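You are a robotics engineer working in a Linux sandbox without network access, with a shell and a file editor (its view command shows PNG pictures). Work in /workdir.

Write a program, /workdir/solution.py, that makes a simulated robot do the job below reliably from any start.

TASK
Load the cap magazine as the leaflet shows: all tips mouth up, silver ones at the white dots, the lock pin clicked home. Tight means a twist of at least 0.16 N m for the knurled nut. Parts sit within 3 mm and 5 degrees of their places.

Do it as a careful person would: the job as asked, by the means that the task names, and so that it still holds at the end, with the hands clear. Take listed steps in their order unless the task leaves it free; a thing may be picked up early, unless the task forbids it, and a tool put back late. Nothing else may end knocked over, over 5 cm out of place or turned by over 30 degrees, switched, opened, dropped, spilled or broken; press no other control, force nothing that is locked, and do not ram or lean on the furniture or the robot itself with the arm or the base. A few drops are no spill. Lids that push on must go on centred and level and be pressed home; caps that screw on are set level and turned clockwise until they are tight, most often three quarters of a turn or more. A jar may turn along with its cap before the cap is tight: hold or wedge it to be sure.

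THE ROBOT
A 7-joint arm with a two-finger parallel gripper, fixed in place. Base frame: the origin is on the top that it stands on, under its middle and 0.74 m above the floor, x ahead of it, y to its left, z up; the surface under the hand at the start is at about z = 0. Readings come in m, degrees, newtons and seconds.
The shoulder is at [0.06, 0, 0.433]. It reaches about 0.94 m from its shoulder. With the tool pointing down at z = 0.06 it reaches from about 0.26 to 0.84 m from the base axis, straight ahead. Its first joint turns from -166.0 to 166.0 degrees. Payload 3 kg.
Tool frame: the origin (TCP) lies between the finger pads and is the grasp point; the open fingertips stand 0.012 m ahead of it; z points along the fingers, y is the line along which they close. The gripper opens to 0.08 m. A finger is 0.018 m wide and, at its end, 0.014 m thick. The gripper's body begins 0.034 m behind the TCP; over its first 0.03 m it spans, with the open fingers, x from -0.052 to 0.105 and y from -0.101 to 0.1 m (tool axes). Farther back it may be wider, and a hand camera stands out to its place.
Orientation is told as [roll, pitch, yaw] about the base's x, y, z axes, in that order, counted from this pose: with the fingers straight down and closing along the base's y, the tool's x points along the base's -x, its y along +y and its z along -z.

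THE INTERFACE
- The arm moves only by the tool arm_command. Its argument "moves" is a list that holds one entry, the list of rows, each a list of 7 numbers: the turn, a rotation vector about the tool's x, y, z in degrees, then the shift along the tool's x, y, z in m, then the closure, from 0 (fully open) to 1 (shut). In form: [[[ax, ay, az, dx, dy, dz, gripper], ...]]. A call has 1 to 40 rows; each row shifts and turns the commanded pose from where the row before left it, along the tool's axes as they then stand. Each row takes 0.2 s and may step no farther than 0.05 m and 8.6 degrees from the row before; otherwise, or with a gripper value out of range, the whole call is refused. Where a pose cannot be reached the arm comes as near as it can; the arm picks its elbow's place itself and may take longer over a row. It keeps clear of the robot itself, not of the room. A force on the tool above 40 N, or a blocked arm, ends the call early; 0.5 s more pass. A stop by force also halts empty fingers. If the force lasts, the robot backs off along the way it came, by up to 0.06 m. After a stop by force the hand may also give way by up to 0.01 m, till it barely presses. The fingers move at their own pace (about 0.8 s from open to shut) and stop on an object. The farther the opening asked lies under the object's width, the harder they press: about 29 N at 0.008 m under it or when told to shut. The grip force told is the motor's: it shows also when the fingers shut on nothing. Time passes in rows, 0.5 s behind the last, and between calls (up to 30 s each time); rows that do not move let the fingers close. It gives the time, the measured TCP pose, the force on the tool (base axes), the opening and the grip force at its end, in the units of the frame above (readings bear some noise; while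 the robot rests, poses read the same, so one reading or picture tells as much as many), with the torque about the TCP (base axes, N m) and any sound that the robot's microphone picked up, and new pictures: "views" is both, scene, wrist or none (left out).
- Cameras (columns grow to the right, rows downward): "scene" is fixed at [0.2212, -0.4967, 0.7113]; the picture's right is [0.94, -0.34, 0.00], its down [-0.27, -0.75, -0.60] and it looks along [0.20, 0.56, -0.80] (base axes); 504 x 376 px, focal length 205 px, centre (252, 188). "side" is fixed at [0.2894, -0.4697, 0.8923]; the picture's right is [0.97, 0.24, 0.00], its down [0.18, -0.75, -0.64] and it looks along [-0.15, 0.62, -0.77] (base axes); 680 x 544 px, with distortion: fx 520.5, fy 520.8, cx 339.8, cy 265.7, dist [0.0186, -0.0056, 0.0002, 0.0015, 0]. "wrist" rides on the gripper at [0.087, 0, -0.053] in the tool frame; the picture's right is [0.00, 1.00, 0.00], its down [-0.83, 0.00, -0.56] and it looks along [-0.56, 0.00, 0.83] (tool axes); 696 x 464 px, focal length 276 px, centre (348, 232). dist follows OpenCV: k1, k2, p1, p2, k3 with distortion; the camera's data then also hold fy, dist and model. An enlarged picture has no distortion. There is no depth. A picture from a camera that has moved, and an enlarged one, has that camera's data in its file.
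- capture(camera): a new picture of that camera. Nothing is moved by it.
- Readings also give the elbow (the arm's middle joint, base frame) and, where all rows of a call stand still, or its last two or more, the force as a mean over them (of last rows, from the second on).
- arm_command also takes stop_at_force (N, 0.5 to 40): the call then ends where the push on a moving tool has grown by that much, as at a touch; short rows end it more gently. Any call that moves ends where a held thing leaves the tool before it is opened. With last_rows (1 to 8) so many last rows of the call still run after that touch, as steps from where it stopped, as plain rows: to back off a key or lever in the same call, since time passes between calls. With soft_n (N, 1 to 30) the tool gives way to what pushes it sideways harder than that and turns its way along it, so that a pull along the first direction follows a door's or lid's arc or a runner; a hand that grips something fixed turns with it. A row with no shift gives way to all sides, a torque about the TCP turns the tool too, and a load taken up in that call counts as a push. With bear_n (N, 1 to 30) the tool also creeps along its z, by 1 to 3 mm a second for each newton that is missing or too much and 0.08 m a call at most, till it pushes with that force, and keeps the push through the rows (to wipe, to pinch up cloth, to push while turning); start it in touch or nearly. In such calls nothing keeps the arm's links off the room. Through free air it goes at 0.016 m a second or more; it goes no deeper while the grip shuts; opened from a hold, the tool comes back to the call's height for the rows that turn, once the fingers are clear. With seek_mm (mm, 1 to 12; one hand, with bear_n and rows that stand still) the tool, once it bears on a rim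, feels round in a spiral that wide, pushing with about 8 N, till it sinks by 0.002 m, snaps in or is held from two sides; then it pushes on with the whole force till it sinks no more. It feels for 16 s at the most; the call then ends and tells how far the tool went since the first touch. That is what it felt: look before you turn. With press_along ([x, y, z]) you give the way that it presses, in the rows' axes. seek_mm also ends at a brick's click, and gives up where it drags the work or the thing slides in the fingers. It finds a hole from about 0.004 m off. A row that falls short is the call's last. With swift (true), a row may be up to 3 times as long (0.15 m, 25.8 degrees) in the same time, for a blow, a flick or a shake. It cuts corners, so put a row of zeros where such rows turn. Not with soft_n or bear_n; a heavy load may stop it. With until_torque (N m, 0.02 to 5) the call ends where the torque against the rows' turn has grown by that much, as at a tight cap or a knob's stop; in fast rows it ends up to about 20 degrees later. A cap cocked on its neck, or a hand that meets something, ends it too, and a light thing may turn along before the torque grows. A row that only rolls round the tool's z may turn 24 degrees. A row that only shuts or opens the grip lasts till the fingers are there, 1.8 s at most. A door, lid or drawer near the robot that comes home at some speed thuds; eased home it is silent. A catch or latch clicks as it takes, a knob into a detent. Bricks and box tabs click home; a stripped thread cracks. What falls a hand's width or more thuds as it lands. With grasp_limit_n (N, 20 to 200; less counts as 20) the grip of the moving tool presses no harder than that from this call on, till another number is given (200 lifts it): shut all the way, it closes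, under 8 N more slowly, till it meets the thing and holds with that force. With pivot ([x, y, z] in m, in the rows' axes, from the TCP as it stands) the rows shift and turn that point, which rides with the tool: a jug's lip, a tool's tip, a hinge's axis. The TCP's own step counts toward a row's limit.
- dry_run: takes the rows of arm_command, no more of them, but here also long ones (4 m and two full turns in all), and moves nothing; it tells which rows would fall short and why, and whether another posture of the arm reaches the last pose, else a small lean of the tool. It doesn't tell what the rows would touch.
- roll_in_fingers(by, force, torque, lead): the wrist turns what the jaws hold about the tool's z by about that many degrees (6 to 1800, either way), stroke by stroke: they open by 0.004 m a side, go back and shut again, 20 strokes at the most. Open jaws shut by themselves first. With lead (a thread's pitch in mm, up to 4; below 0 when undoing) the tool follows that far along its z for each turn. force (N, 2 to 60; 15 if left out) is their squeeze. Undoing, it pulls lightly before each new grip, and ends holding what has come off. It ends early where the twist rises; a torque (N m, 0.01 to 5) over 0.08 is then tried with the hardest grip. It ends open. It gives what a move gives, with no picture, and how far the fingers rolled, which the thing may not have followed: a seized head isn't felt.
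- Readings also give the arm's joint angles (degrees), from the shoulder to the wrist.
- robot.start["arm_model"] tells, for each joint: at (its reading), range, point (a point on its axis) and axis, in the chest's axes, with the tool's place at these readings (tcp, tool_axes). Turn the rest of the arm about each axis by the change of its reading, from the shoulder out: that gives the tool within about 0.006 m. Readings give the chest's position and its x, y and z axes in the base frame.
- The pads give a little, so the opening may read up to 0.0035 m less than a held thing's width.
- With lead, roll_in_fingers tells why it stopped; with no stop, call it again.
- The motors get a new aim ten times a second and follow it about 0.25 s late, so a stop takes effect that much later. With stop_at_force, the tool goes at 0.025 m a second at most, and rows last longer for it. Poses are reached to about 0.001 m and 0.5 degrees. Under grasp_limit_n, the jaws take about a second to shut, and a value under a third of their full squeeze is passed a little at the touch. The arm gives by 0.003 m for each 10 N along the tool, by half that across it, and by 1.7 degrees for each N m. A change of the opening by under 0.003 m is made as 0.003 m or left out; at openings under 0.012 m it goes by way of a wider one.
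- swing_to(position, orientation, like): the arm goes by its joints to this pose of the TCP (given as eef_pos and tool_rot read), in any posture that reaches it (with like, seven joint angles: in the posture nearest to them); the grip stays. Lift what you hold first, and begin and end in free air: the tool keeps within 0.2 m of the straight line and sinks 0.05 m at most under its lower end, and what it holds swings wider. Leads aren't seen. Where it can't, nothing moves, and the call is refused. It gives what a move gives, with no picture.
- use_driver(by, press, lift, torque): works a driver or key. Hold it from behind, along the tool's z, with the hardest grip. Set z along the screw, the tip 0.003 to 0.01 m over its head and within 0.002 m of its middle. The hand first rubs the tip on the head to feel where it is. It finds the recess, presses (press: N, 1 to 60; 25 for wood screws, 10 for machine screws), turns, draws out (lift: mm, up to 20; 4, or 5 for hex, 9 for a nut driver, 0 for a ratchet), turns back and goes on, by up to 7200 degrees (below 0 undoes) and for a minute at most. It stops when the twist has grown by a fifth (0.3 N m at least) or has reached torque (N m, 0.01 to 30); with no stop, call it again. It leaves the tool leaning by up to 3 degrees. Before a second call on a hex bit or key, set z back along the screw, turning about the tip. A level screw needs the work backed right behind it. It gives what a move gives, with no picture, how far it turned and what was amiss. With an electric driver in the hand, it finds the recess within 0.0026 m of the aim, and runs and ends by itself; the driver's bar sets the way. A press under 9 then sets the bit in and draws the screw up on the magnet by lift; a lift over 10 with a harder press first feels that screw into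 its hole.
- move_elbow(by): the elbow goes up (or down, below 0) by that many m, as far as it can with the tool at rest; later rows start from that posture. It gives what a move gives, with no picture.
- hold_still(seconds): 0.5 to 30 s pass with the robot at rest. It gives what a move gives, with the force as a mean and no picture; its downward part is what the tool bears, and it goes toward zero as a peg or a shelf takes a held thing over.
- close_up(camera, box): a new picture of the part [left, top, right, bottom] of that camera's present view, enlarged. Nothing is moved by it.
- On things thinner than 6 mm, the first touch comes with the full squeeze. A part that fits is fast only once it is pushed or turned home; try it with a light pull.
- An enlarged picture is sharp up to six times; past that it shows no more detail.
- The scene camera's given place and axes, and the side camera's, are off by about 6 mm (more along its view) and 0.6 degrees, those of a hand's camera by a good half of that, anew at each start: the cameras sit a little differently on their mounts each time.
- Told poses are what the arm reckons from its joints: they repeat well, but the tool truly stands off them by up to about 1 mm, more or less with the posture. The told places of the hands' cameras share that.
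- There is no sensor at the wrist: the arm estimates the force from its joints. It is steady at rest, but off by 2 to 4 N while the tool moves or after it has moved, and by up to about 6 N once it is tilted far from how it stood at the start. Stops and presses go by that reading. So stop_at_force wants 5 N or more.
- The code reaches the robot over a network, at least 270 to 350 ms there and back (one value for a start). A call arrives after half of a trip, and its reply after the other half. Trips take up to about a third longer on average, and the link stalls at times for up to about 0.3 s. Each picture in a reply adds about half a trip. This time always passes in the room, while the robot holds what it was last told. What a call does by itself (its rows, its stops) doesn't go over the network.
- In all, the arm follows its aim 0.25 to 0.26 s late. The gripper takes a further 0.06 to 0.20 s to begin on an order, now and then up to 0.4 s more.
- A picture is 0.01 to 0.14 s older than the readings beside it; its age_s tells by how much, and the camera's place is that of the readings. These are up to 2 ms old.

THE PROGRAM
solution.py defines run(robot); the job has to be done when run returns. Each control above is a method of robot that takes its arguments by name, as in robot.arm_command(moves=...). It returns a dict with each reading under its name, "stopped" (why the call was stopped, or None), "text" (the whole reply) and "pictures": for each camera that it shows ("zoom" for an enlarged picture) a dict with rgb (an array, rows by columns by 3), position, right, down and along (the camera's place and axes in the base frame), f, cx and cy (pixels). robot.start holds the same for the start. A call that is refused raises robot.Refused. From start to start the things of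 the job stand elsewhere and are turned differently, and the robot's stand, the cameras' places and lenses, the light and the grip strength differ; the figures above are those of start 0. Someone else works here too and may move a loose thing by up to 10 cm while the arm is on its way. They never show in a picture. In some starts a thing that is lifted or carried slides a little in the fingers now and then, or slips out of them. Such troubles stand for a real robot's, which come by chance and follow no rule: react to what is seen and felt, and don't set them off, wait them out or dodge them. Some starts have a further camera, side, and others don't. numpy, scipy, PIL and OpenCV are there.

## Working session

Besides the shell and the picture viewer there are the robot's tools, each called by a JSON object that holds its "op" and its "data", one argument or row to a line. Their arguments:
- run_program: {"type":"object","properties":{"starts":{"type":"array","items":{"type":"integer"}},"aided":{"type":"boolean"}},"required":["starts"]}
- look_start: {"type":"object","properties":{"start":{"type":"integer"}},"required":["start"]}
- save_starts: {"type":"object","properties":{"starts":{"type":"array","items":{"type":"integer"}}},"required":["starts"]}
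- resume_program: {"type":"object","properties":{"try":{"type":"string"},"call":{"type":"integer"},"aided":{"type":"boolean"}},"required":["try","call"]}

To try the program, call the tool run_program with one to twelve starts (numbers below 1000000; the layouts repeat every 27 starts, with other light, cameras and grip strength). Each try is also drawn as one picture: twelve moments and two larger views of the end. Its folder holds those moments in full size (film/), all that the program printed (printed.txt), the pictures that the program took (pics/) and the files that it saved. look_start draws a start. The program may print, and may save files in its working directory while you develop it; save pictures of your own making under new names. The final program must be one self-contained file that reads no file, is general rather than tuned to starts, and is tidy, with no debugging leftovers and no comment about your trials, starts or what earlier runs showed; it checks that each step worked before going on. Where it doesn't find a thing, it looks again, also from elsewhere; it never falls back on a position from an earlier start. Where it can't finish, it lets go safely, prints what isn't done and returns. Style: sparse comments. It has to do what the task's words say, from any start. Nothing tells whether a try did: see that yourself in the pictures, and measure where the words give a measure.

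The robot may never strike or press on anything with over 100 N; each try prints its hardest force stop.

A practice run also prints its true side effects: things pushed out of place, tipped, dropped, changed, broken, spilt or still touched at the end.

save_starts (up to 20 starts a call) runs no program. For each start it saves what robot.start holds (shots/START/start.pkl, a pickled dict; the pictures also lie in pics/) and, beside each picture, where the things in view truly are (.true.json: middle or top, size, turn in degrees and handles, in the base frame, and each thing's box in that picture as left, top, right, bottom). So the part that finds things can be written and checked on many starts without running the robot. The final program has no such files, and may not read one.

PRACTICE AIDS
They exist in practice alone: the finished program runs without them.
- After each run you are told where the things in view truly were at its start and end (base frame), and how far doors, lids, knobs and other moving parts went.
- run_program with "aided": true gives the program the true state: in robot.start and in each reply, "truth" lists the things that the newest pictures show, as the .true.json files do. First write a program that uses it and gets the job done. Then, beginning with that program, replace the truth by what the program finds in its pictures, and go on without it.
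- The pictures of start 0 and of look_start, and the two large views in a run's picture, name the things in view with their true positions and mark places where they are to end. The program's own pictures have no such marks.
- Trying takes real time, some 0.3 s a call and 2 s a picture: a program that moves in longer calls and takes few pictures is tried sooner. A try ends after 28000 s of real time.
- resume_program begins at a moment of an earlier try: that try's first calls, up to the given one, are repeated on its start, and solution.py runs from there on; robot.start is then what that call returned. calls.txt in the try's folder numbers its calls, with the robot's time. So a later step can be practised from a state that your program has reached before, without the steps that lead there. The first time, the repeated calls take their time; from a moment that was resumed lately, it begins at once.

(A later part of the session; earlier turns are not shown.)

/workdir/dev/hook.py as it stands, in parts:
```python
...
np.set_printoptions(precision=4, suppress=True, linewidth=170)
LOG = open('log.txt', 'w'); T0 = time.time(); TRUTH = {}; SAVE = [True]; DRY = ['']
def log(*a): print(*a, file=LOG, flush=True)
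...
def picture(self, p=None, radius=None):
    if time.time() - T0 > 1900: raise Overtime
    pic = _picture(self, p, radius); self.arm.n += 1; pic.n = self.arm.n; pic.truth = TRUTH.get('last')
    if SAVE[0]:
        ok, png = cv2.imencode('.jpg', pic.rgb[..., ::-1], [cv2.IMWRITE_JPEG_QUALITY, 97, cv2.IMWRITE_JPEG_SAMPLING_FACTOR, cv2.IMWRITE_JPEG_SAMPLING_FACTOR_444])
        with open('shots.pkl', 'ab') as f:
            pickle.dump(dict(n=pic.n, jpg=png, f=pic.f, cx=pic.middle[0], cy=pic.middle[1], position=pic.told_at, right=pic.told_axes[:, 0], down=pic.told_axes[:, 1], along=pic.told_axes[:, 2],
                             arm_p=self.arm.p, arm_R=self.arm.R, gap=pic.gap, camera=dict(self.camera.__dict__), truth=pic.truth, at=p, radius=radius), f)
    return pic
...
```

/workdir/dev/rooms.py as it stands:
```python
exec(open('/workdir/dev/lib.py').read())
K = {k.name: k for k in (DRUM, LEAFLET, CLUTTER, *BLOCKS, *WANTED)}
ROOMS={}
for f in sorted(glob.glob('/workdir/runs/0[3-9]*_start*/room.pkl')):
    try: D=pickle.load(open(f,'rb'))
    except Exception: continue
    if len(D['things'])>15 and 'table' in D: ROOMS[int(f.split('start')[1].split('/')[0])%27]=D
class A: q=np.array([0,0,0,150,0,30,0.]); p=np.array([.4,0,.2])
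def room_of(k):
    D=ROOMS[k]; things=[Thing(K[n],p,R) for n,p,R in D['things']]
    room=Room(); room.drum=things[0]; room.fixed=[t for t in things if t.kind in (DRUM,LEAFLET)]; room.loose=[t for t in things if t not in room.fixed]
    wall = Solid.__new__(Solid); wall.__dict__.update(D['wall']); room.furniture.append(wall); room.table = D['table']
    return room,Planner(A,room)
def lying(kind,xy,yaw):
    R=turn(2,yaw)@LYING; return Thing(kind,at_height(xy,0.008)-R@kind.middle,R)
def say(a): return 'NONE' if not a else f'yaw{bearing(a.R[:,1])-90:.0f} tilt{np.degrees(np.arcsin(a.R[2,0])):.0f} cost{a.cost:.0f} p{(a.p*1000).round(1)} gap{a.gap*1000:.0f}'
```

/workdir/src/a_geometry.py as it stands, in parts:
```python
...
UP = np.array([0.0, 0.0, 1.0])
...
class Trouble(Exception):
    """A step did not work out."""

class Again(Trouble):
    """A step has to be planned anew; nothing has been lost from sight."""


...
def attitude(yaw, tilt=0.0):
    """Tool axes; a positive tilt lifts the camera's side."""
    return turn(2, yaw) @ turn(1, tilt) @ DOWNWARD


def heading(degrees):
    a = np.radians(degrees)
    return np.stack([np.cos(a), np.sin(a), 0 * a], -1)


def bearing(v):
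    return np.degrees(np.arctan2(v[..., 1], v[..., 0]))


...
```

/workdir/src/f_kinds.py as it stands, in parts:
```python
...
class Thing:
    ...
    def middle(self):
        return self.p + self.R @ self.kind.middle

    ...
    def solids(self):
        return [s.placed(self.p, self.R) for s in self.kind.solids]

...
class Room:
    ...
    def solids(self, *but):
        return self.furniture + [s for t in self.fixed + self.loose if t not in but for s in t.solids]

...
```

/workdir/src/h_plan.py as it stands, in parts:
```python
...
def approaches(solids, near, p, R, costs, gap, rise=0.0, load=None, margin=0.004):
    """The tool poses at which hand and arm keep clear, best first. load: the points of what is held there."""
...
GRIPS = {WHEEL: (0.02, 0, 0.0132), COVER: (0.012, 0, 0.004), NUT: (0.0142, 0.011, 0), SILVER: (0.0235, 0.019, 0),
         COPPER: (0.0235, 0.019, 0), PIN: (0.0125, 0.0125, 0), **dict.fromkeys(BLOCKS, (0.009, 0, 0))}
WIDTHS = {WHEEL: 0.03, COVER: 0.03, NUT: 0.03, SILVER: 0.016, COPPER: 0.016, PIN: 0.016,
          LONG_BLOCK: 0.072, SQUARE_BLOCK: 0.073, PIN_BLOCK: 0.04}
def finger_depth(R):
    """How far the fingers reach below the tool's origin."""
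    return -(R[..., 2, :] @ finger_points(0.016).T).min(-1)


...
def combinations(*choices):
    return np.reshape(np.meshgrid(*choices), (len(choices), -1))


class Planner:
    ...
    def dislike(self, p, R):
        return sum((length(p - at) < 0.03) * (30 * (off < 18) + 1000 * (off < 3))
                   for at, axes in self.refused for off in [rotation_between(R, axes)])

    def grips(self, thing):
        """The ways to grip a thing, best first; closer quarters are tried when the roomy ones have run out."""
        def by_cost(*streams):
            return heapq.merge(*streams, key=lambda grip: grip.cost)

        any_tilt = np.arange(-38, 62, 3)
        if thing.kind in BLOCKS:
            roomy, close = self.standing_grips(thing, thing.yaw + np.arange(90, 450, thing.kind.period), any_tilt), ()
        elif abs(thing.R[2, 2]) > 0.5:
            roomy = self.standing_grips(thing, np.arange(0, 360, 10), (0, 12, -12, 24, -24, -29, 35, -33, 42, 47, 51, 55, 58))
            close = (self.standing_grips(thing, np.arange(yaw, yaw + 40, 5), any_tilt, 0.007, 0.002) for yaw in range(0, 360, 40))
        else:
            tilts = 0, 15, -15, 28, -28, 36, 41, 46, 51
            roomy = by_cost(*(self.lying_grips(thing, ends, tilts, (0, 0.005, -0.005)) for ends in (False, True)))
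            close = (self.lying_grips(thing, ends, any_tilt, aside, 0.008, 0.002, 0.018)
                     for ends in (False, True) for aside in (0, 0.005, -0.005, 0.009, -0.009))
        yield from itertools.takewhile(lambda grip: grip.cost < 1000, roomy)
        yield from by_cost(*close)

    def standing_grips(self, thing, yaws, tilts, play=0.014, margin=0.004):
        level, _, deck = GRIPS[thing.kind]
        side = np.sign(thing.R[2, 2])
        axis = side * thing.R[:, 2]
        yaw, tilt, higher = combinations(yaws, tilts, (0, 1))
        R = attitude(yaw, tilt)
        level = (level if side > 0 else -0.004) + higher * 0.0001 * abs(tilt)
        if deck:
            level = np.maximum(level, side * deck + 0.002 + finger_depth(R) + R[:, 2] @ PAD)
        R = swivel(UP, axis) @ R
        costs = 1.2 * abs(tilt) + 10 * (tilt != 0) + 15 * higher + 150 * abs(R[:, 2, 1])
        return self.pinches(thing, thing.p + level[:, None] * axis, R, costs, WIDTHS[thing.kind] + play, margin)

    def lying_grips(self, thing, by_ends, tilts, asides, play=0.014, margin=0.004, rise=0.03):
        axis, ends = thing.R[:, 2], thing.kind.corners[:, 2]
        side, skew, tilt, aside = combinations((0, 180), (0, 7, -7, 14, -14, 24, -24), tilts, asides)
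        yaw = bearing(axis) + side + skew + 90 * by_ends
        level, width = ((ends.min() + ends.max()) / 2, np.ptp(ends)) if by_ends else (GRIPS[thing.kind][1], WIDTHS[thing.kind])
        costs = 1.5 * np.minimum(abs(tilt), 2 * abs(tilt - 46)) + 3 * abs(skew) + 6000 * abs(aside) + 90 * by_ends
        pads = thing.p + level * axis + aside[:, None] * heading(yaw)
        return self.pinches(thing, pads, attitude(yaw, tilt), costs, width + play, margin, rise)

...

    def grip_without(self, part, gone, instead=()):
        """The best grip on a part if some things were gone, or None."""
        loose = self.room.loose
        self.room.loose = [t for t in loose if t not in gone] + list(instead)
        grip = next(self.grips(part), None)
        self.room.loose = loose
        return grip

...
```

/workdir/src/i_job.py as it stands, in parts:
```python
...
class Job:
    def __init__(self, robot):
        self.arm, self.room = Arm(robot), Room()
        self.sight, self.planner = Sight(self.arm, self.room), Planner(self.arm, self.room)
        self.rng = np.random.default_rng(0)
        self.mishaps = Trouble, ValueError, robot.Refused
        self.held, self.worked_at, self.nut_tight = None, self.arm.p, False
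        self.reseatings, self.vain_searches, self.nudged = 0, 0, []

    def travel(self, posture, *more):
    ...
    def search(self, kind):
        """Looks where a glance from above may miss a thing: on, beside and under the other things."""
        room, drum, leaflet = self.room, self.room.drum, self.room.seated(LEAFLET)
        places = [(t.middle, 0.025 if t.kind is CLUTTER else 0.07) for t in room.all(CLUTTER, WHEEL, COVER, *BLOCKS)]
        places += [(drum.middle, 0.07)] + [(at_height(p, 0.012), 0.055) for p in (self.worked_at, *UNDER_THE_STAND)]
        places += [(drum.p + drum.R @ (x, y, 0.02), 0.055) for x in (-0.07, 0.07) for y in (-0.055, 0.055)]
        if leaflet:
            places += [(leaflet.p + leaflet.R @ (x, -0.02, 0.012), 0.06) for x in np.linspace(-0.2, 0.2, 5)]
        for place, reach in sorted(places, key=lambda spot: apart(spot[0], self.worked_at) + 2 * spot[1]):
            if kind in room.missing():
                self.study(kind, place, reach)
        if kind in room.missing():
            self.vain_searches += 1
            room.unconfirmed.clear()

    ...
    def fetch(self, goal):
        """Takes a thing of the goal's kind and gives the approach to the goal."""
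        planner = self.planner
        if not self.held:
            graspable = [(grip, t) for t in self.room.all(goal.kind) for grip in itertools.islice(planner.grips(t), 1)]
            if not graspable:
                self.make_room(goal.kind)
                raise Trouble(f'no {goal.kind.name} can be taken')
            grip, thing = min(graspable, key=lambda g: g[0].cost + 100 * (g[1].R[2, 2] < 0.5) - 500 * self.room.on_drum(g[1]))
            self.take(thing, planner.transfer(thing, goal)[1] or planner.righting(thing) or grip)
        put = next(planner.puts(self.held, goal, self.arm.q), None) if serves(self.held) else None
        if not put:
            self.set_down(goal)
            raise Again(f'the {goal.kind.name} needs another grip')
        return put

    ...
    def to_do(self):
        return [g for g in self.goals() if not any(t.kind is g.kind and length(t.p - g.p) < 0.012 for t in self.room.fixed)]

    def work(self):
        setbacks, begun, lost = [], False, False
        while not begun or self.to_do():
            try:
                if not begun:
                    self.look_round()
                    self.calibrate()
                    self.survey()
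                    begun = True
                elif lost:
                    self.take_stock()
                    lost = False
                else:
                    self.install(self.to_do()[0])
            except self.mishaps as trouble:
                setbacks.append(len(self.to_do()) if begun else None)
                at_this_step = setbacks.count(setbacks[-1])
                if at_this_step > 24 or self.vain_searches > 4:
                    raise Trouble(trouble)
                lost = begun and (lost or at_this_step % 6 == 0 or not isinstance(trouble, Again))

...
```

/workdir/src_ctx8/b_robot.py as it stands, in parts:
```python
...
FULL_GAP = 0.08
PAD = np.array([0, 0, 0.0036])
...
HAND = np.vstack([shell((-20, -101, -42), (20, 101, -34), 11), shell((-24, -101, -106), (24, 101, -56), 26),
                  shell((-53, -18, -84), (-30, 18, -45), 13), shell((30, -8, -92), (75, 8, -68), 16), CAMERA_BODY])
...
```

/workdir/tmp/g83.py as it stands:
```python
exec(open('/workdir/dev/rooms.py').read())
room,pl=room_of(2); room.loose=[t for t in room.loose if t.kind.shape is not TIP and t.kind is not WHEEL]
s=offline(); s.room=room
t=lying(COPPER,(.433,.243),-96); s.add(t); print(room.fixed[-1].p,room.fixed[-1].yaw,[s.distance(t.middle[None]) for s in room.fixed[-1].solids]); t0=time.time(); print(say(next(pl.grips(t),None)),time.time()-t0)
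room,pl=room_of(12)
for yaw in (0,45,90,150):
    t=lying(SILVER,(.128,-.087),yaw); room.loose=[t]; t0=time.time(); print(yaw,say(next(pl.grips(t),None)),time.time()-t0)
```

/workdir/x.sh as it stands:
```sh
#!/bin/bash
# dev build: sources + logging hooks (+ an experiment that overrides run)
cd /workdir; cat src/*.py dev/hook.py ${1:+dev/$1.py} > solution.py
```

```bash
cd /workdir && grep -n "install\[\|TROUBLE\|^study\|^search\|-> NOTH\|-> silver\|come\[" runs/049_start93/log.txt | sed -n 1,75p | cut -c1-190
```

```text
144:study[70] t391.7 real102 nut [235.5, 723.1, 11.0] 0.025
148:study[82] t416.1 real111 copper tip [392.7, 669.3, 13.0] 0.025
152:study[91] t432.1 real117 copper tip [180.2, 544.7, 13.0] 0.025
156:study[100] t447.3 real123 copper tip [20.8, 551.4, 13.0] 0.025
160:study[110] t464.9 real130 copper tip [96.0, 561.2, 13.0] 0.025
164:study[119] t480.5 real136 cover [235.3, 117.4, 4.0] 0.025
170:study[129] t499.9 real142 pin [429.4, 123.8, 8.0] 0.025
174:search[141] t521.0 real150 silver tip
175:study[141] t521.0 real150 silver tip [239.8, -20.9, 12.0] 0.055
177:  -> NOTHING q [0.3  0.3  0.35 0.31 0.27 0.21 0.5  0.19 0.33 0.3  0.56 0.26 0.3  0.15 0.61 0.13]
178:study[150] t536.1 real162 silver tip [258.5, -20.2, 15.0] 0.07
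180:  -> NOTHING q [0.39 0.36 0.3  0.52 0.23 0.07 0.18 0.46 0.43 0.66 0.28 0.33 0.28 0.59 0.19 0.03]
181:study[160] t559.5 real179 silver tip [130.0, 0.0, 12.0] 0.055
183:  -> NOTHING q [0.28 0.3  0.34 0.31 0.12 0.11 0.17 0.15 0.27 0.37 0.37 0.36 0.16 0.09 0.25 0.19]
184:study[169] t584.2 real191 silver tip [130.0, -90.0, 12.0] 0.055
187:  -> silver tip [133.9, -77.3, 8.0] axis [-0.62 -0.78 -0.  ] q [0.3  0.17 0.54 0.19 0.41 0.61 0.39 0.25 0.24 0.26 0.29 0.22 0.37 0.17 0.46 0.58 0.15 0.17 0.15 0.28 0.79 0.79]
188:install[178] t603.4 real202 silver tip[227.5, 300.2, 26.0]
190:  TROUBLE in install[178]: no silver tip can be taken
333:search[244] t692.6 real243 silver tip
334:study[244] t692.6 real243 silver tip [239.8, -20.9, 12.0] 0.055
336:  -> NOTHING q [0.36 0.58 0.26 0.33 0.2  0.43 0.16 0.14 0.29 0.   0.48 0.48 0.14 0.04 0.21 0.2 ]
337:study[254] t709.7 real255 silver tip [258.5, -20.3, 15.0] 0.07
339:  -> NOTHING q [0.37 0.59 0.27 0.37 0.29 0.51 0.16 0.22 0.2  0.4  0.27 0.11 0.17 0.13 0.08 0.29]
340:study[264] t732.0 real272 silver tip [130.0, 0.0, 12.0] 0.055
342:  -> NOTHING q [0.35 0.42 0.31 0.3  0.11 0.13 0.18 0.17 0.3  0.45 0.28 0.27 0.09 0.02 0.11 0.18]
343:study[273] t755.8 real283 silver tip [130.0, -90.0, 12.0] 0.055
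346:  -> silver tip [134.2, -77.3, 8.0] axis [-0.62 -0.78 -0.  ] q [0.31 0.22 0.56 0.18 0.42 0.51 0.46 0.42 0.33 0.44 0.25 0.29 0.34 0.48 0.34 0.24 0.18 0.31 0.22 0.12 0.8  0.8 ]
347:install[282] t774.5 real295 silver tip[227.5, 300.2, 26.0]
349:  TROUBLE in install[282]: no silver tip can be taken
492:search[348] t866.8 real338 silver tip
493:study[348] t866.8 real338 silver tip [239.8, -20.9, 12.0] 0.055
495:  -> NOTHING q [0.36 0.38 0.3  0.48 0.3  0.12 0.29 0.47 0.28 0.   0.47 0.49 0.15 0.11 0.22 0.18]
496:study[358] t883.4 real350 silver tip [258.6, -20.4, 15.0] 0.07
498:  -> NOTHING q [0.43 0.46 0.55 0.32 0.31 0.16 0.55 0.19 0.39 0.65 0.32 0.29 0.33 0.51 0.21 0.23]
499:study[367] t903.4 real367 silver tip [130.0, 0.0, 12.0] 0.055
501:  -> NOTHING q [0.33 0.37 0.33 0.31 0.09 0.1  0.18 0.1  0.38 0.18 0.47 0.5  0.13 0.12 0.15 0.14]
502:study[376] t928.8 real379 silver tip [130.0, -90.0, 12.0] 0.055
505:  -> silver tip [134.1, -77.4, 8.0] axis [-0.63 -0.78  0.  ] q [0.24 0.23 0.27 0.12 0.46 0.62 0.4  0.3  0.22 0.14 0.37 0.21 0.44 0.51 0.61 0.34 0.72 0.79 0.84 0.65 0.79 0.79]
506:install[385] t948.4 real390 silver tip[227.5, 300.2, 26.0]
508:  TROUBLE in install[385]: no silver tip can be taken
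651:search[451] t1039.8 real427 silver tip
652:study[451] t1039.8 real427 silver tip [239.8, -20.9, 12.0] 0.055
654:  -> NOTHING q [0.31 0.   0.47 0.48 0.15 0.06 0.19 0.19 0.35 0.35 0.46 0.24 0.35 0.16 0.58 0.29]
655:study[461] t1056.1 real438 silver tip [258.4, -20.3, 15.0] 0.07
657:  -> NOTHING q [0.4  0.61 0.31 0.29 0.29 0.55 0.16 0.19 0.21 0.42 0.17 0.17 0.18 0.17 0.08 0.28]
658:study[471] t1078.8 real455 silver tip [130.0, 0.0, 12.0] 0.055
660:  -> NOTHING q [0.32 0.41 0.31 0.3  0.07 0.11 0.25 0.23 0.27 0.25 0.32 0.36 0.07 0.1  0.17 0.09]
661:study[480] t1103.3 real468 silver tip [130.0, -90.0, 12.0] 0.055
664:  -> silver tip [134.1, -77.3, 8.0] axis [-0.63 -0.78 -0.  ] q [0.3  0.15 0.58 0.19 0.24 0.29 0.43 0.24 0.24 0.26 0.26 0.2  0.35 0.18 0.46 0.53 0.17 0.21 0.2  0.17 0.76 0.76]
665:install[489] t1122.9 real479 silver tip[227.5, 300.2, 26.0]
667:  TROUBLE in install[489]: no silver tip can be taken
810:search[555] t1215.2 real518 silver tip
811:study[555] t1215.2 real518 silver tip [239.8, -20.9, 12.0] 0.055
813:  -> NOTHING q [0.32 0.   0.48 0.49 0.16 0.1  0.24 0.16 0.34 0.35 0.47 0.26 0.34 0.15 0.61 0.3 ]
814:study[565] t1231.3 real530 silver tip [258.6, -20.1, 15.0] 0.07
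816:  -> NOTHING q [0.42 0.49 0.6  0.32 0.29 0.13 0.63 0.23 0.41 0.57 0.33 0.28 0.32 0.47 0.22 0.24]
817:study[574] t1251.2 real548 silver tip [130.0, 0.0, 12.0] 0.055
819:  -> NOTHING q [0.35 0.37 0.37 0.37 0.07 0.12 0.2  0.24 0.39 0.21 0.49 0.5  0.17 0.12 0.21 0.23]
820:study[583] t1277.0 real560 silver tip [130.0, -90.0, 12.0] 0.055
823:  -> silver tip [134.0, -77.4, 8.0] axis [-0.63 -0.78 -0.  ] q [0.3  0.18 0.56 0.18 0.45 0.61 0.44 0.37 0.26 0.29 0.24 0.28 0.36 0.18 0.47 0.46 0.16 0.15 0.12 0.17 0.81 0.81]
824:install[592] t1296.4 real572 silver tip[227.5, 300.2, 26.0]
826:  TROUBLE in install[592]: no silver tip can be taken
969:search[658] t1386.5 real613 silver tip
970:study[658] t1386.5 real613 silver tip [239.8, -20.9, 12.0] 0.055
972:  -> NOTHING q [0.32 0.38 0.26 0.32 0.24 0.29 0.16 0.34 0.32 0.   0.48 0.47 0.12 0.   0.14 0.26]
973:study[668] t1403.1 real625 silver tip [258.2, -20.1, 15.0] 0.07
975:  -> NOTHING q [0.37 0.35 0.3  0.45 0.22 0.05 0.19 0.44 0.42 0.42 0.29 0.49 0.28 0.1  0.12 0.61]
976:study[677] t1424.4 real642 silver tip [130.0, 0.0, 12.0] 0.055
978:  -> NOTHING q [0.35 0.2  0.47 0.29 0.14 0.12 0.16 0.14 0.37 0.18 0.47 0.46 0.08 0.1  0.16 0.17]
979:study[686] t1449.4 real655 silver tip [130.0, -90.0, 12.0] 0.055
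982:  -> silver tip [134.3, -77.3, 8.0] axis [-0.62 -0.78 -0.  ] q [0.26 0.12 0.51 0.15 0.47 0.65 0.47 0.36 0.21 0.17 0.33 0.18 0.32 0.44 0.46 0.19 0.28 0.3  0.41 0.16 0.77 0.77]
983:install[695] t1468.2 real666 silver tip[227.5, 300.2, 26.0]
985:  TROUBLE in install[695]: no silver tip can be taken
1128:search[761] t1560.0 real708 silver tip
1129:study[761] t1560.0 real708 silver tip [239.8, -20.9, 12.0] 0.055
```

```bash
cd /workdir && python3 - <<'E'
def sub(f, a, b):
    s = open(f'src/{f}.py').read(); assert s.count(a) == 1, (f, a, s.count(a)); open(f'src/{f}.py', 'w').write(s.replace(a, b))
sub('h_plan', "any_tilt, 0.007, 0.002) for yaw", "any_tilt, True) for yaw")
sub('h_plan', """            close = (self.lying_grips(thing, ends, any_tilt, aside, 0.008, 0.002, 0.018)
                     for ends in (False, True) for aside in (0, 0.005, -0.005, 0.009, -0.009))
""", """            close = (self.lying_grips(thing, ends, any_tilt, aside, True)
                     for ends in (False, True) for aside in (0, 0.005, -0.005, 0.009, -0.009))
""")
sub('h_plan', "def standing_grips(self, thing, yaws, tilts, play=0.014, margin=0.004):", "def standing_grips(self, thing, yaws, tilts, close=False):")
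sub('h_plan', "R, costs, WIDTHS[thing.kind] + play, margin)", "R, costs, WIDTHS[thing.kind], close)")
s = open('src/h_plan.py').read()
a, b = s.index("    def lying_grips("), s.index("    def grip_without(")
s = s[:a] + '''    def lying_grips(self, thing, by_ends, tilts, asides, close=False):
        axis, ends = thing.R[:, 2], thing.kind.corners[:, 2]
        skews = np.arange(-56, 57, 8) if close and by_ends else (0, 7, -7, 14, -14, 24, -24)
        side, skew, tilt, aside = combinations((0, 180), skews, tilts, asides)
        yaw = bearing(axis) + side + skew + 90 * by_ends
        level, width = ((ends.min() + ends.max()) / 2, np.ptp(ends)) if by_ends else (GRIPS[thing.kind][1], WIDTHS[thing.kind])
        costs = 1.5 * np.minimum(abs(tilt), 2 * abs(tilt - 46)) + 3 * abs(skew) + 6000 * abs(aside) + 90 * by_ends
        return self.pinches(thing, thing.p + level * axis + aside[:, None] * heading(yaw), attitude(yaw, tilt), costs, width, close)

    def pinches(self, thing, pads, R, costs, width, close):
        """In close quarters the margins shrink, and a lying thing may be taken by its upper part and lifted less."""
        play, margin = (0.0075, 0.002) if close else (0.014, 0.004)
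        p, rise = pads - R @ PAD, 0.03
        floor = self.room.floor(thing.middle, thing.middle[2] + 0.004, thing)
        p[:, 2] = np.maximum(p[:, 2], floor + 0.002 + finger_depth(R))
        if close and abs(thing.R[2, 2]) < 0.5:
            higher = np.clip(floor + margin + 0.0005 - p[:, 2] - (R[:, 2] @ HAND.T).min(1), 0, 0.007)
            p, rise, costs = p + higher[:, None] * UP, 0.018, costs + 10000 * higher
        return approaches(self.room.solids(thing), self.arm.q, p, R, costs + self.dislike(p, R) + 100 * close,
                          min(width + play, FULL_GAP), rise, np.vstack([s.corners for s in thing.solids]), margin)

''' + s[b:]
open('src/h_plan.py', 'w').write(s)
E
sed -i 's/for yaw in (0,45,90,150)/for yaw in (0,30,51,70,90,110,130,150,231)/' tmp/g83.py; python3 tmp/g83.py; sed -i 's/    except Trouble as e: print(.Stopped., e)/    except (Trouble, Overtime) as e: print("Stopped", repr(e))/' dev/mkr.py; grep -n Stopped dev/mkr.py
```

```text
[0.4406 0.1929 0.    ] -93.8559616879415 [array([0.0078])]
yaw-186 tilt36 cost210 p[426.1 245.3  15.8] gap37 0.17444920539855957
0 yaw0 tilt52 cost216 p[141.8 -87.   16.6] gap24 1.3575468063354492
30 yaw6 tilt55 cost357 p[145.1 -82.8  20.1] gap24 1.2712886333465576
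51 yaw1 tilt52 cost451 p[138.8 -88.   16.6] gap30 1.2700343132019043
70 yaw-4 tilt52 cost378 p[139.3 -89.3  16.6] gap30 1.2454228401184082
90 yaw-0 tilt52 cost330 p[139.8 -88.6  16.6] gap30 1.2247252464294434
110 yaw-4 tilt52 cost402 p[140.4 -89.3  16.6] gap30 1.2615818977355957
130 yaw-0 tilt52 cost427 p[136.9 -88.2  16.6] gap30 1.221782922744751
150 yaw4 tilt55 cost543 p[141.3 -87.   20.1] gap30 1.2929909229278564
231 yaw-7 tilt52 cost426 p[140.8 -87.2  16.6] gap30 1.286200761795044
30:    except (Trouble, Overtime) as e: print("Stopped", repr(e))
```

```bash
cd /workdir && sed -i 's/T0 > 1900/T0 > CAP[0]/; s/^LOG = open/CAP = [1900]; LOG = open/' dev/hook.py && printf 'def before(job): CAP[0] = 600\n' > dev/short.py && python3 dev/mkr.py 047_start93 1 short
```

```text
(no output)
```

{"op": "resume_program", "data": {
  "try": "047_start93",
  "call": 205,
  "aided": true
}}

```text
start 93: the program ran to its end; ended at 1581 s after 886 calls; force stops 0; side effects: none; picture: runs/050_start93/film.png
truly, at the start (base frame, m): pocket wheel middle [0.063, 0.444, 0.013], turned 157.0 degrees; copper tip middle [0.022, 0.551, 0.012], turned 9.0 degrees; copper tip middle [0.097, 0.561, 0.012], turned -118.0 degrees; copper tip middle [0.181, 0.545, 0.012], turned -180.0 degrees; copper tip middle [0.26, 0.64, 0.016], turned -90.0 degrees; copper tip middle [0.3, 0.6, 0.016], turned -90.0 degrees; copper tip middle [0.393, 0.67, 0.012], turned 133.0 degrees; silver tip middle [0.18, -0.022, 0.012], turned 56.0 degrees; silver tip middle [0.24, 0.0, 0.016], turned -90.0 degrees; silver tip middle [0.339, -0.136, 0.012], turned -37.0 degrees; silver tip middle [0.349, 0.083, 0.012], turned 31.0 degrees; drum cover middle [0.223, 0.113, 0.009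], turned -161.0 degrees; knurled nut middle [0.236, 0.723, 0.008], turned 55.0 degrees; lock pin middle [0.422, 0.121, 0.008], turned -157.0 degrees; copper tip block middle [0.26, 0.62, 0.008], turned -90.0 degrees; leaflet middle [0.487, 0.403, 0.133], turned -83.0 degrees
truly, at the end (base frame, m): pocket wheel middle [0.275, 0.3, 0.039], turned -90.0 degrees; copper tip middle [0.022, 0.551, 0.012], turned 9.0 degrees; copper tip middle [0.097, 0.561, 0.012], turned -118.0 degrees; copper tip middle [0.181, 0.545, 0.012], turned -180.0 degrees; copper tip middle [0.26, 0.64, 0.016], turned -90.0 degrees; copper tip middle [0.3, 0.6, 0.016], turned -90.0 degrees; copper tip middle [0.393, 0.67, 0.012], turned 133.0 degrees; silver tip middle [0.289, 0.345, 0.038], turned -180.0 degrees; silver tip middle [0.289, 0.255, 0.038], turned 102.0 degrees; silver tip middle [0.312, 0.327, 0.038], turned -18.0 degrees; drum cover middle [0.223, 0.113, 0.009], turned -161.0 degrees; knurled nut middle [0.236, 0.723, 0.008], turned 55.0 degrees; lock pin middle [0.422, 0.121, 0.008], turned -157.0 degrees
Stopped Overtime()
```

```bash
cd /workdir && sed -n '184,250p' runs/050_start93/log.txt | cut -c1-190
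```

```text
study[166] t562.0 real113 silver tip [130.0, -90.0, 12.0] 0.055
locate[175] t579.2 real117  silver tip [130.0, -90.0, 12.0] 0.055
  fit[169] silver tip pitch90 q0.76 [134.3, -77.4, 8.0] yaw-129.0 tint [-0.02  0.46 -0.04] | silver tip d1.9 yaw141.0 tilt90 z-0.001
  -> silver tip [134.3, -77.4, 8.0] axis [-0.63 -0.78 -0.  ] q [0.32 0.23 0.62 0.23 0.37 0.17 0.46 0.55 0.14 0.09 0.14 0.17 0.38 0.16 0.46 0.64 0.18 0.13 0.21 0.27 0.76 0.76]
install[175] t579.2 real122 silver tip[227.5, 300.2, 26.0]
take[175] t579.2 real126 silver tip[134.3, -77.4, 8.0] 
grasp[175] t579.2 real126 silver tip[134.3, -77.4, 8.0] 
  come[176] to [139.0, -86.1, 16.6] yaw1 tilt52 cost451 way [60.0, 0.0, 5.0] q [-32.  39.   7. 152. -35.  45.  13.]
  fit[180] silver tip pitch90 q0.73 [134.2, -77.5, 8.0] yaw-128.6 tint [ 0.12  0.5  -0.04] | silver tip d2.0 yaw141.0 tilt90 z-0.001
  fit[182] silver tip pitch90 q0.00 [130.3, -76.1, 8.0] yaw-118.5 tint [-0.59  0.58 -0.05] | coated tip block d151.7 yaw-90.0 tilt0 z0.0
  TROUBLE in grasp[189]: the silver tip was not gripped well
  TROUBLE in take[189]: the silver tip was not gripped well
  TROUBLE in install[189]: the silver tip was not gripped well
take_stock[189] t609.6 real132
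inspect[191] t612.3 real132
drift[193] t616.7 real133 wheel[274.5, 300.1, 26.0]
  fit[194] wheel pitch0 q0.86 [274.2, 300.1, 26.0] yaw-90.1 tint [-0.63  0.48 -0.04] | pocket wheel d0.8 yaw-90.0 tilt0 z0.026
  -> [-0.3, -0.0, 0.2] q0.86
seated[194] t616.7 real134 silver tip[288.9, 255.4, 26.0]
  fit[195] tip pitch0 q0.88 [288.1, 255.3, 26.0] yaw0.0 tint [ 0.34  0.4  -0.01] | silver tip d1.0 yaw102.0 tilt0 z0.026
  -> [288.1, 255.3, 26.0] yaw0.0 q0.88
seated[195] t616.7 real134 silver tip[312.6, 327.6, 26.0]
  fit[196] tip pitch0 q0.85 [311.9, 327.7, 26.0] yaw0.0 tint [ 0.    0.56 -0.06] | silver tip d0.7 yaw-18.0 tilt0 z0.026
  -> [311.9, 327.7, 26.0] yaw0.0 q0.85
seated[196] t616.7 real135 silver tip[289.2, 344.8, 26.0]
  fit[197] tip pitch0 q0.86 [288.4, 345.0, 26.0] yaw0.0 tint [ 0.34  0.43 -0.02] | silver tip d0.6 yaw-180.0 tilt0 z0.026
  -> [288.4, 345.0, 26.0] yaw0.0 q0.86
seated[197] t616.7 real135 silver tip[227.5, 300.2, 26.0]
  fit[198] tip pitch0 q0.55 [229.5, 300.5, 26.0] yaw0.0 tint [-0.94  3.03  0.12] | pocket wheel d45.5 yaw-90.0 tilt0 z0.026
  -> NOT SEEN q0.55
seated[198] t616.7 real135 copper tip[312.5, 272.4, 26.0]
  fit[199] tip pitch0 q0.54 [310.5, 273.7, 26.0] yaw0.0 tint [-1.59  3.   -0.13] | silver tip d28.5 yaw102.0 tilt0 z0.026
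  -> NOT SEEN q0.54
seated[199] t616.7 real136 copper tip[321.5, 300.0, 26.0]
  fit[200] tip pitch0 q0.63 [319.1, 300.2, 26.0] yaw0.0 tint [-1.19  2.93  0.04] | silver tip d27.7 yaw-18.0 tilt0 z0.026
  -> NOT SEEN q0.63
seated[200] t616.7 real136 copper tip[260.1, 344.8, 26.0]
  fit[201] tip pitch0 q0.63 [260.3, 343.1, 26.0] yaw0.0 tint [-0.91  3.08  0.12] | silver tip d28.7 yaw-180.0 tilt0 z0.026
  -> NOT SEEN q0.63
seated[201] t616.7 real137 copper tip[236.6, 327.8, 26.0]
  fit[202] tip pitch0 q0.61 [238.0, 326.7, 26.0] yaw0.0 tint [-1.18  3.2   0.09] | pocket wheel d45.7 yaw-90.0 tilt0 z0.026
  -> NOT SEEN q0.61
seated[202] t616.7 real137 copper tip[236.4, 272.6, 26.0]
  fit[203] tip pitch0 q0.57 [237.9, 274.2, 26.0] yaw0.0 tint [-0.92  3.16  0.04] | pocket wheel d45.2 yaw-90.0 tilt0 z0.026
  -> NOT SEEN q0.57
seated[203] t616.7 real138 copper tip[259.9, 255.4, 26.0]
  fit[204] tip pitch0 q0.52 [260.2, 257.9, 26.0] yaw0.0 tint [-0.52  2.8  -0.13] | silver tip d29.0 yaw102.0 tilt0 z0.026
  -> NOT SEEN q0.52
survey[204] real138
scan[206] t627.0 real139
identify[207] t627.0 real140 [243.5, 619.0, 12.0] 
  fit[208] cover pitch0 q0.27 [258.9, 600.0, 0.0] yaw-92.4 tint [-0.39  0.38 -0.03] | copper tip block d20.0 yaw-90.0 tilt0 z0.0
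  fit[208] long block pitch0 q0.93 [259.2, 619.8, 0.0] yaw89.9 tint [-0.43  0.39 -0.04] | copper tip block d0.8 yaw-90.0 tilt0 z0.0
  fit[208] square block pitch0 q0.70 [239.2, 619.8, 0.0] yaw-0.1 tint [-0.41  0.39 -0.03] | copper tip block d20.8 yaw-90.0 tilt0 z0.0
  fit[208] pin block pitch0 q0.30 [246.9, 604.4, 0.0] yaw-0.3 tint [-0.39  0.38 -0.03] | copper tip block d20.4 yaw-90.0 tilt0 z0.0
  -> long block
  fit[209] tip pitch0 q0.94 [299.1, 599.7, 4.0] yaw0.0 tint [-0.1   1.56 -0.04] | copper tip d0.9 yaw-90.0 tilt0 z0.004
  fit[209] tip pitch0 q0.42 [257.5, 601.0, 4.0] yaw0.0 tint [-0.97  0.42 -0.03] | copper tip block d19.1 yaw-90.0 tilt0 z0.0
  fit[209] tip pitch0 q0.47 [219.0, 601.4, 4.0] yaw0.0 tint [-0.93  0.43 -0.03] | copper tip block d45.0 yaw-90.0 tilt0 z0.0
  fit[209] tip pitch0 q0.50 [297.0, 640.1, 4.0] yaw0.0 tint [-1.03  0.42 -0.03] | copper tip d37.0 yaw-90.0 tilt0 z0.004
  fit[209] tip pitch0 q0.90 [259.2, 639.8, 4.0] yaw0.0 tint [-0.17  1.55 -0.04] | copper tip d0.8 yaw-90.0 tilt0 z0.004
  fit[209] tip pitch0 q0.40 [218.8, 640.3, 4.0] yaw0.0 tint [-0.96  0.43 -0.03] | copper tip d41.2 yaw-90.0 tilt0 z0.004
identify[209] t627.0 real141 [236.0, 724.0, 12.0] 
  fit[210] silver tip pitch0 q0.24 [235.6, 712.8, 0.0] yaw0.0 tint [-1.32  0.44 -0.08] | knurled nut d10.2 yaw55.0 tilt0 z0.0
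  fit[210] silver tip pitch90 q0.22 [229.7, 715.1, 8.0] yaw22.5 tint [-1.33  0.41 -0.07] | knurled nut d6.4 yaw55.0 tilt0 z0.0
  fit[210] cover pitch0 q0.24 [235.0, 722.3, 0.0] yaw21.2 tint [-0.    0.04 -0.  ] | knurled nut d1.2 yaw55.0 tilt0 z0.0
  fit[210] nut pitch0 q0.75 [235.2, 723.0, 0.0] yaw0.0 tint [-1.33  0.43 -0.08] | knurled nut d0.8 yaw55.0 tilt0 z0.0
```

```bash
cd /workdir && grep -n "install\[\|TROUBLE\|^search\|-> silver tip \[\|come\[\|hold\[" runs/050_start93/log.txt | cut -c1-170 | sed -n 3,40p; sed -n '385,400p' runs/050_start93/calls.txt | cut -c1-140; cat tmp/v2.py; ls runs/050_start93 runs/050_start93/film
```

```text
188:install[175] t579.2 real122 silver tip[227.5, 300.2, 26.0]
191:  come[176] to [139.0, -86.1, 16.6] yaw1 tilt52 cost451 way [60.0, 0.0, 5.0] q [-32.  39.   7. 152. -35.  45.  13.]
194:  TROUBLE in grasp[189]: the silver tip was not gripped well
195:  TROUBLE in take[189]: the silver tip was not gripped well
196:  TROUBLE in install[189]: the silver tip was not gripped well
339:search[256] t688.9 real165 silver tip
343:  -> silver tip [125.1, -81.0, 8.0] axis [-0.73 -0.68 -0.  ] q [0.18 0.17 0.09 0.26 0.36 0.45 0.44 0.27 0.22 0.34 0.17 0.23 0.39 0.54 0.38 0.4  0.22 0.27 0.36 0.16 0.
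344:install[265] t702.3 real173 silver tip[227.5, 300.2, 26.0]
346:  TROUBLE in install[265]: no silver tip can be taken
489:search[331] t788.4 real206 silver tip
493:  -> silver tip [125.4, -80.8, 8.0] axis [-0.74 -0.68 -0.  ] q [0.23 0.22 0.3  0.18 0.42 0.53 0.43 0.35 0.26 0.25 0.31 0.17 0.34 0.49 0.21 0.45 0.12 0.   0.12 0.3  0.
494:install[340] t801.6 real215 silver tip[227.5, 300.2, 26.0]
496:  TROUBLE in install[340]: no silver tip can be taken
639:search[406] t888.1 real249 silver tip
643:  -> silver tip [125.3, -80.8, 8.0] axis [-0.74 -0.67 -0.  ] q [0.07 0.18 0.   0.21 0.42 0.69 0.35 0.28 0.23 0.43 0.19 0.1  0.45 0.52 0.33 0.49 0.29 0.37 0.5  0.13 0.
644:install[415] t901.5 real258 silver tip[227.5, 300.2, 26.0]
646:  TROUBLE in install[415]: no silver tip can be taken
789:search[481] t992.4 real301 silver tip
793:  -> silver tip [125.2, -80.8, 8.0] axis [-0.74 -0.67 -0.  ] q [0.17 0.17 0.05 0.26 0.41 0.66 0.32 0.28 0.22 0.42 0.2  0.06 0.43 0.55 0.34 0.39 0.27 0.37 0.38 0.14 0.
794:install[490] t1006.0 real313 silver tip[227.5, 300.2, 26.0]
796:  TROUBLE in install[490]: no silver tip can be taken
940:search[556] t1099.9 real359 silver tip
944:  -> silver tip [125.2, -80.6, 8.0] axis [-0.74 -0.68 -0.  ] q [0.24 0.22 0.13 0.37 0.41 0.58 0.49 0.29 0.16 0.32 0.18 0.08 0.41 0.54 0.44 0.44 0.24 0.35 0.28 0.18 0.
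945:install[565] t1113.3 real370 silver tip[227.5, 300.2, 26.0]
947:  TROUBLE in install[565]: no silver tip can be taken
1091:search[631] t1208.5 real415 silver tip
1095:  -> silver tip [125.3, -80.5, 8.0] axis [-0.74 -0.68 -0.  ] q [0.25 0.23 0.42 0.22 0.45 0.46 0.53 0.39 0.24 0.33 0.29 0.18 0.38 0.5  0.23 0.52 0.14 0.2  0.06 0.24 0
1096:install[640] t1222.0 real426 silver tip[227.5, 300.2, 26.0]
1098:  TROUBLE in install[640]: no silver tip can be taken
1241:search[706] t1316.8 real469 silver tip
1245:  -> silver tip [125.5, -80.6, 8.0] axis [-0.74 -0.67 -0.  ] q [0.19 0.21 0.13 0.28 0.45 0.51 0.47 0.44 0.25 0.23 0.34 0.26 0.3  0.6  0.23 0.19 0.27 0.3  0.42 0.14 0
1246:install[715] t1330.4 real480 silver tip[227.5, 300.2, 26.0]
1248:  TROUBLE in install[715]: no silver tip can be taken
1391:search[781] t1425.9 real522 silver tip
1395:  -> silver tip [125.0, -80.8, 8.0] axis [-0.74 -0.67  0.  ] q [0.28 0.22 0.41 0.23 0.41 0.55 0.47 0.32 0.25 0.26 0.4  0.15 0.37 0.52 0.2  0.48 0.07 0.13 0.   0.26 0
1396:install[790] t1439.2 real534 silver tip[227.5, 300.2, 26.0]
1398:  TROUBLE in install[790]: no silver tip can be taken
1541:search[856] t1532.6 real576 silver tip
385 593.8 s hold_still
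386 594.1 s close_up
387 597.8 s arm_command
388 598.2 s close_up
389 599.5 s arm_command
390 600.8 s hold_still
391 602.8 s arm_command
392 604.2 s arm_command
393 605.6 s hold_still
394 607.0 s arm_command
395 609.6 s arm_command
396 610.9 s hold_still
397 612.3 s arm_command
398 615.4 s swing_to
399 616.7 s hold_still
400 617.0 s close_up
exec(open('/workdir/dev/lib.py').read())
S=shots(sys.argv[1]); ns=[int(x) for x in sys.argv[3:]]
ims=[]
for n in ns:
    n=min(S,key=lambda k:abs(k-n-0.1)); p=pic_of(S[n]); im=bgr(p); cv2.putText(im,str(n),(5,25),0,0.9,(0,255,255),2); ims.append(cv2.resize(im,(522,348),interpolation=cv2.INTER_AREA))
    for t in (p.truth or []):
        if any(w in t['name'] for w in sys.argv[2].split(',')): print(n,t['name'],t['centre'],t['yaw'],t['tilt'],t['foot_top_z'])
while len(ims)%min(3,len(ims)): ims.append(0*ims[0])
c=min(3,len(ims))
cv2.imwrite('/workdir/tmp/o.png',np.vstack([np.hstack(ims[i:i+c]) for i in range(0,len(ims),c)]))
runs/050_start93:
calls.txt
film
film.png
log.txt
pics
printed.txt
shots.pkl
solution.py

runs/050_start93/film:
00_299s.png
01_353s.png
02_418s.png
03_465s.png
04_553s.png
05_654s.png
06_767s.png
07_901s.png
08_1054s.png
09_1171s.png
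10_1371s.png
11_1581s.png
```

```bash
cd /workdir && python3 - <<'E'
def sub(f, a, b):
    s = open(f'src/{f}.py').read(); assert s.count(a) == 1, (f, a, s.count(a)); open(f'src/{f}.py', 'w').write(s.replace(a, b))
sub('a_geometry', '''class Again(Trouble):
''', '''class Unavailable(Trouble):
    """No part of the kind that is needed is known where the hand can get it."""


class Again(Trouble):
''')
sub('i_job', "raise Trouble(f'no {goal.kind.name} can be taken')", "raise Unavailable(f'no {goal.kind.name} can be taken')")
sub('i_job', "        self.reseatings, self.vain_searches, self.nudged = 0, 0, []\n", "        self.reseatings, self.nudged = 0, []\n")
sub('i_job', "            self.vain_searches += 1\n", "")
sub('i_job', " or self.vain_searches > 4:", ":")
sub('i_job', "                setbacks.append(len(self.to_do()) if begun else None)\n",
             "                setbacks += [len(self.to_do()) if begun else None] * (4 if isinstance(trouble, Unavailable) else 1)\n")
E
printf 'def before(job): CAP[0] = 900\n' > dev/short.py; python3 dev/mkr.py 047_start83 1 short; sed -n 606,613p runs/047_start83/calls.txt
```

```text
606 905.1 s swing_to
607 905.6 s dry_run
608 908.0 s arm_command
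609 908.4 s close_up
610 910.4 s arm_command
611 911.8 s hold_still
612 913.3 s arm_command
613 916.5 s swing_to
```

{"op": "resume_program", "data": {
  "try": "047_start83",
  "call": 610,
  "aided": true
}}

```text
start 83: the program ran to its end; ended at 1682 s after 378 calls; force stops 0; side effects: none; picture: runs/051_start83/film.png
truly, at the start (base frame, m): pocket wheel middle [0.317, 0.459, 0.013], turned -29.0 degrees; copper tip middle [0.116, 0.525, 0.012], turned 22.0 degrees; copper tip middle [0.311, 0.79, 0.012], turned 56.0 degrees; copper tip middle [0.26, 0.6, 0.016], turned -90.0 degrees; copper tip middle [0.321, 0.673, 0.012], turned -55.0 degrees; copper tip middle [0.388, 0.62, 0.012], turned -59.0 degrees; copper tip middle [0.321, 0.724, 0.012], turned 123.0 degrees; silver tip middle [0.251, -0.144, 0.012], turned 155.0 degrees; silver tip middle [0.159, -0.07, 0.012], turned -164.0 degrees; silver tip middle [0.32, -0.047, 0.012], turned -122.0 degrees; silver tip middle [0.366, 0.006, 0.012], turned -102.0 degrees; drum cover middle [0.237, 0.105, 0.009], turned -160.0 degrees; knurled nut middle [0.488, 0.537, 0.008], turned 36.0 degrees; lock pin middle [0.39, 0.204, 0.008], turned 56.0 degrees
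truly, at the end (base frame, m): pocket wheel middle [0.275, 0.3, 0.039], turned -90.0 degrees; copper tip middle [0.314, 0.273, 0.038], turned -13.0 degrees; copper tip middle [0.261, 0.256, 0.038], turned 140.0 degrees; copper tip middle [0.323, 0.3, 0.038], turned -20.0 degrees; copper tip middle [0.238, 0.328, 0.038], turned -34.0 degrees; copper tip middle [0.261, 0.345, 0.038], turned -10.0 degrees; copper tip middle [0.237, 0.273, 0.038], turned -47.0 degrees; silver tip middle [0.29, 0.345, 0.038], turned 66.0 degrees; silver tip middle [0.229, 0.301, 0.038], turned -35.0 degrees; silver tip middle [0.314, 0.327, 0.038], turned 168.0 degrees; silver tip middle [0.29, 0.255, 0.038], turned 0.0 degrees; drum cover middle [0.275, 0.286, 0.06], turned -90.0 degrees; knurled nut middle [0.275, 0.3, 0.077], turned 34.0 degrees; lock pin middle [0.275, 0.22, 0.054], turned -25.0 degrees; pin block middle [0.36, 0.13, 0.011], turned -90.0 degrees; leaflet middle [0.534, 0.187, 0.133], turned -94.0 degrees
```

```bash
cd /workdir && grep -n "install\[\|TROUBLE\|^search\|^study\|-> copper tip \[\|come\[\|hold\[" runs/051_start83/log.txt | cut -c1-170 | sed -n 1,50p
```

```text
84:study[34] t945.4 real203 nut [487.1, 536.8, 11.0] 0.025
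88:study[45] t965.5 real211 cover [249.9, 109.3, 4.0] 0.025
94:study[56] t985.0 real218 pin [384.2, 195.3, 8.0] 0.025
98:search[65] t1000.8 real225 cover
99:install[65] t1000.8 real225 cover[274.7, 300.0, 51.0]
137:  TROUBLE in install[80]: a tip leans in its pocket
138:install[80] t1011.0 real233 copper tip[312.2, 271.6, 26.0]
141:  come[81] to [312.7, 274.5, 58.3] yaw-160 tilt-21 cost110 way [0.0, 0.0, 35.0] q [  42.   22.    5.  143.    0.   38. -152.]
143:  TROUBLE in grasp[87]: the copper tip has shifted
144:  TROUBLE in take[87]: the copper tip has shifted
145:  TROUBLE in install[87]: the copper tip has shifted
146:install[87] t1033.9 real239 copper tip[312.2, 271.6, 26.0]
149:  come[87] to [312.1, 274.8, 58.5] yaw-160 tilt-23 cost101 way [0.0, 0.0, 35.0] q [  40.   22.    6.  142.    0.   41. -152.]
151:  hold[99] copper tip moved [-0.6, -0.4, 0.7] turned [ 0.   2.9 -0. ] now [5.7, -0.4, 19.1] q0.70/0.70 gap 14.0
152:  come[99] to [315.1, 273.6, 58.6] yaw-140 tilt-27 cost23 way [0.0, 0.0, 35.0] q [  43.   22.    3.  141.    2.   44. -176.]
156:  hold[106] copper tip moved [0.3, -0.2, -0.6] turned [-0.  -1.6  0. ] now [6.0, -0.5, 18.5] q0.72/0.72 gap 14.0
163:install[119] t1080.2 real257 cover[274.7, 300.0, 51.0]
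203:  come[136] to [249.6, 109.8, 18.3] yaw-140 tilt0 cost41 way [60.0, 0.0, 35.0] q [ 39.  28.   1. 152. 119.  -0.  61.]
206:  hold[153] cover moved [0.2, 0.1, -0.2] turned [-0.1 -0.2  0.3] now [-0.0, 0.1, 13.9] q0.95/0.95 gap 29.4
207:  come[153] to [274.6, 300.0, 68.9] yaw-69 tilt0 cost18 way [0.0, 0.0, 35.0] q [ 93.  17. -28. 157.  45.  12.  91.]
211:  hold[160] cover moved [0.0, -0.0, 0.0] turned [-0.   0.1  0.1] now [-0.0, 0.1, 14.0] q0.90/0.90 gap 29.4
218:install[173] t1155.3 real287 nut[274.7, 300.0, 69.0]
221:  come[174] to [487.3, 537.6, 17.8] yaw-10 tilt0 cost18 way [0.0, 0.0, 35.0] q [52. 54. -1. 89.  1. 36. 61.]
223:  hold[191] nut moved [-0.1, -0.0, -0.2] turned [ 0.   0.1 -0. ] now [-0.1, -0.0, 6.2] q0.87/0.87 gap 29.4
224:  come[191] to [274.5, 300.0, 86.2] yaw-10 tilt-0 cost15 way [0.0, 0.0, 35.0] q [ 55.  14.  -0. 160.   0.   7.  64.]
228:  hold[198] nut moved [-0.2, 0.0, -0.1] turned [-0.   1.3 -0. ] now [-0.3, 0.0, 6.1] q0.85/0.85 gap 29.4
237:install[212] t1210.2 real305 pin[274.8, 220.0, 55.0]
239:  come[213] to [274.7, 300.0, 88.5] yaw-10 tilt0 cost11 way [0.0, 0.0, 35.0] q [ 55.  11.  -0. 160.   1.   9.  64.]
274:  come[296] to [384.3, 207.0, 15.6] yaw-213 tilt15 cost181 way [0.0, 0.0, 35.0] q [  70.   34.  -27.  155.    1.   -9. -101.]
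276:  hold[315] pin moved [-1.7, -0.0, 1.0] turned [  0. -16.  -0.] now [2.0, 9.5, 10.2] q0.80/0.84 gap 37.8
278:  hold[317] pin moved [0.0, -0.0, 0.0] turned [-0.  0. -0.] now [2.0, 9.5, 10.2] q0.79/0.79 gap 37.8
279:  come[317] to [499.0, -147.0, 17.9] yaw-250 tilt6 cost17 way [0.0, 0.0, 35.0] q [  -8.   31.   -9.  142.   -3.    3. -122.]
280:  hold[324] pin moved [-0.0, 0.0, -0.0] turned [-0. -0. -0.] now [2.0, 9.5, 10.2] q0.89/0.81 gap 37.8
282:  TROUBLE in install[335]: the pin needs another grip
283:install[335] t1613.9 real439 pin[274.8, 220.0, 55.0]
286:  come[336] to [485.5, -155.2, 15.2] yaw-160 tilt46 cost45 way [0.0, 0.0, 35.0] q [-26.  33.  -1. 139. 126.  41.  10.]
288:  hold[349] pin moved [0.0, 0.2, -0.4] turned [ 0.  -0.3  0. ] now [-0.8, 0.2, 9.0] q0.88/0.88 gap 14.6
289:  come[349] to [281.6, 219.0, 69.9] yaw-190 tilt-44 cost27 way [0.0, 0.0, 35.0] q [  25.   19.    6.  147.   32.   53. -167.]
293:  hold[359] pin moved [0.0, 0.0, 1.9] turned [-0.  -0.4  0. ] now [-0.8, 0.3, 10.9] q0.87/0.88 gap 14.3
```

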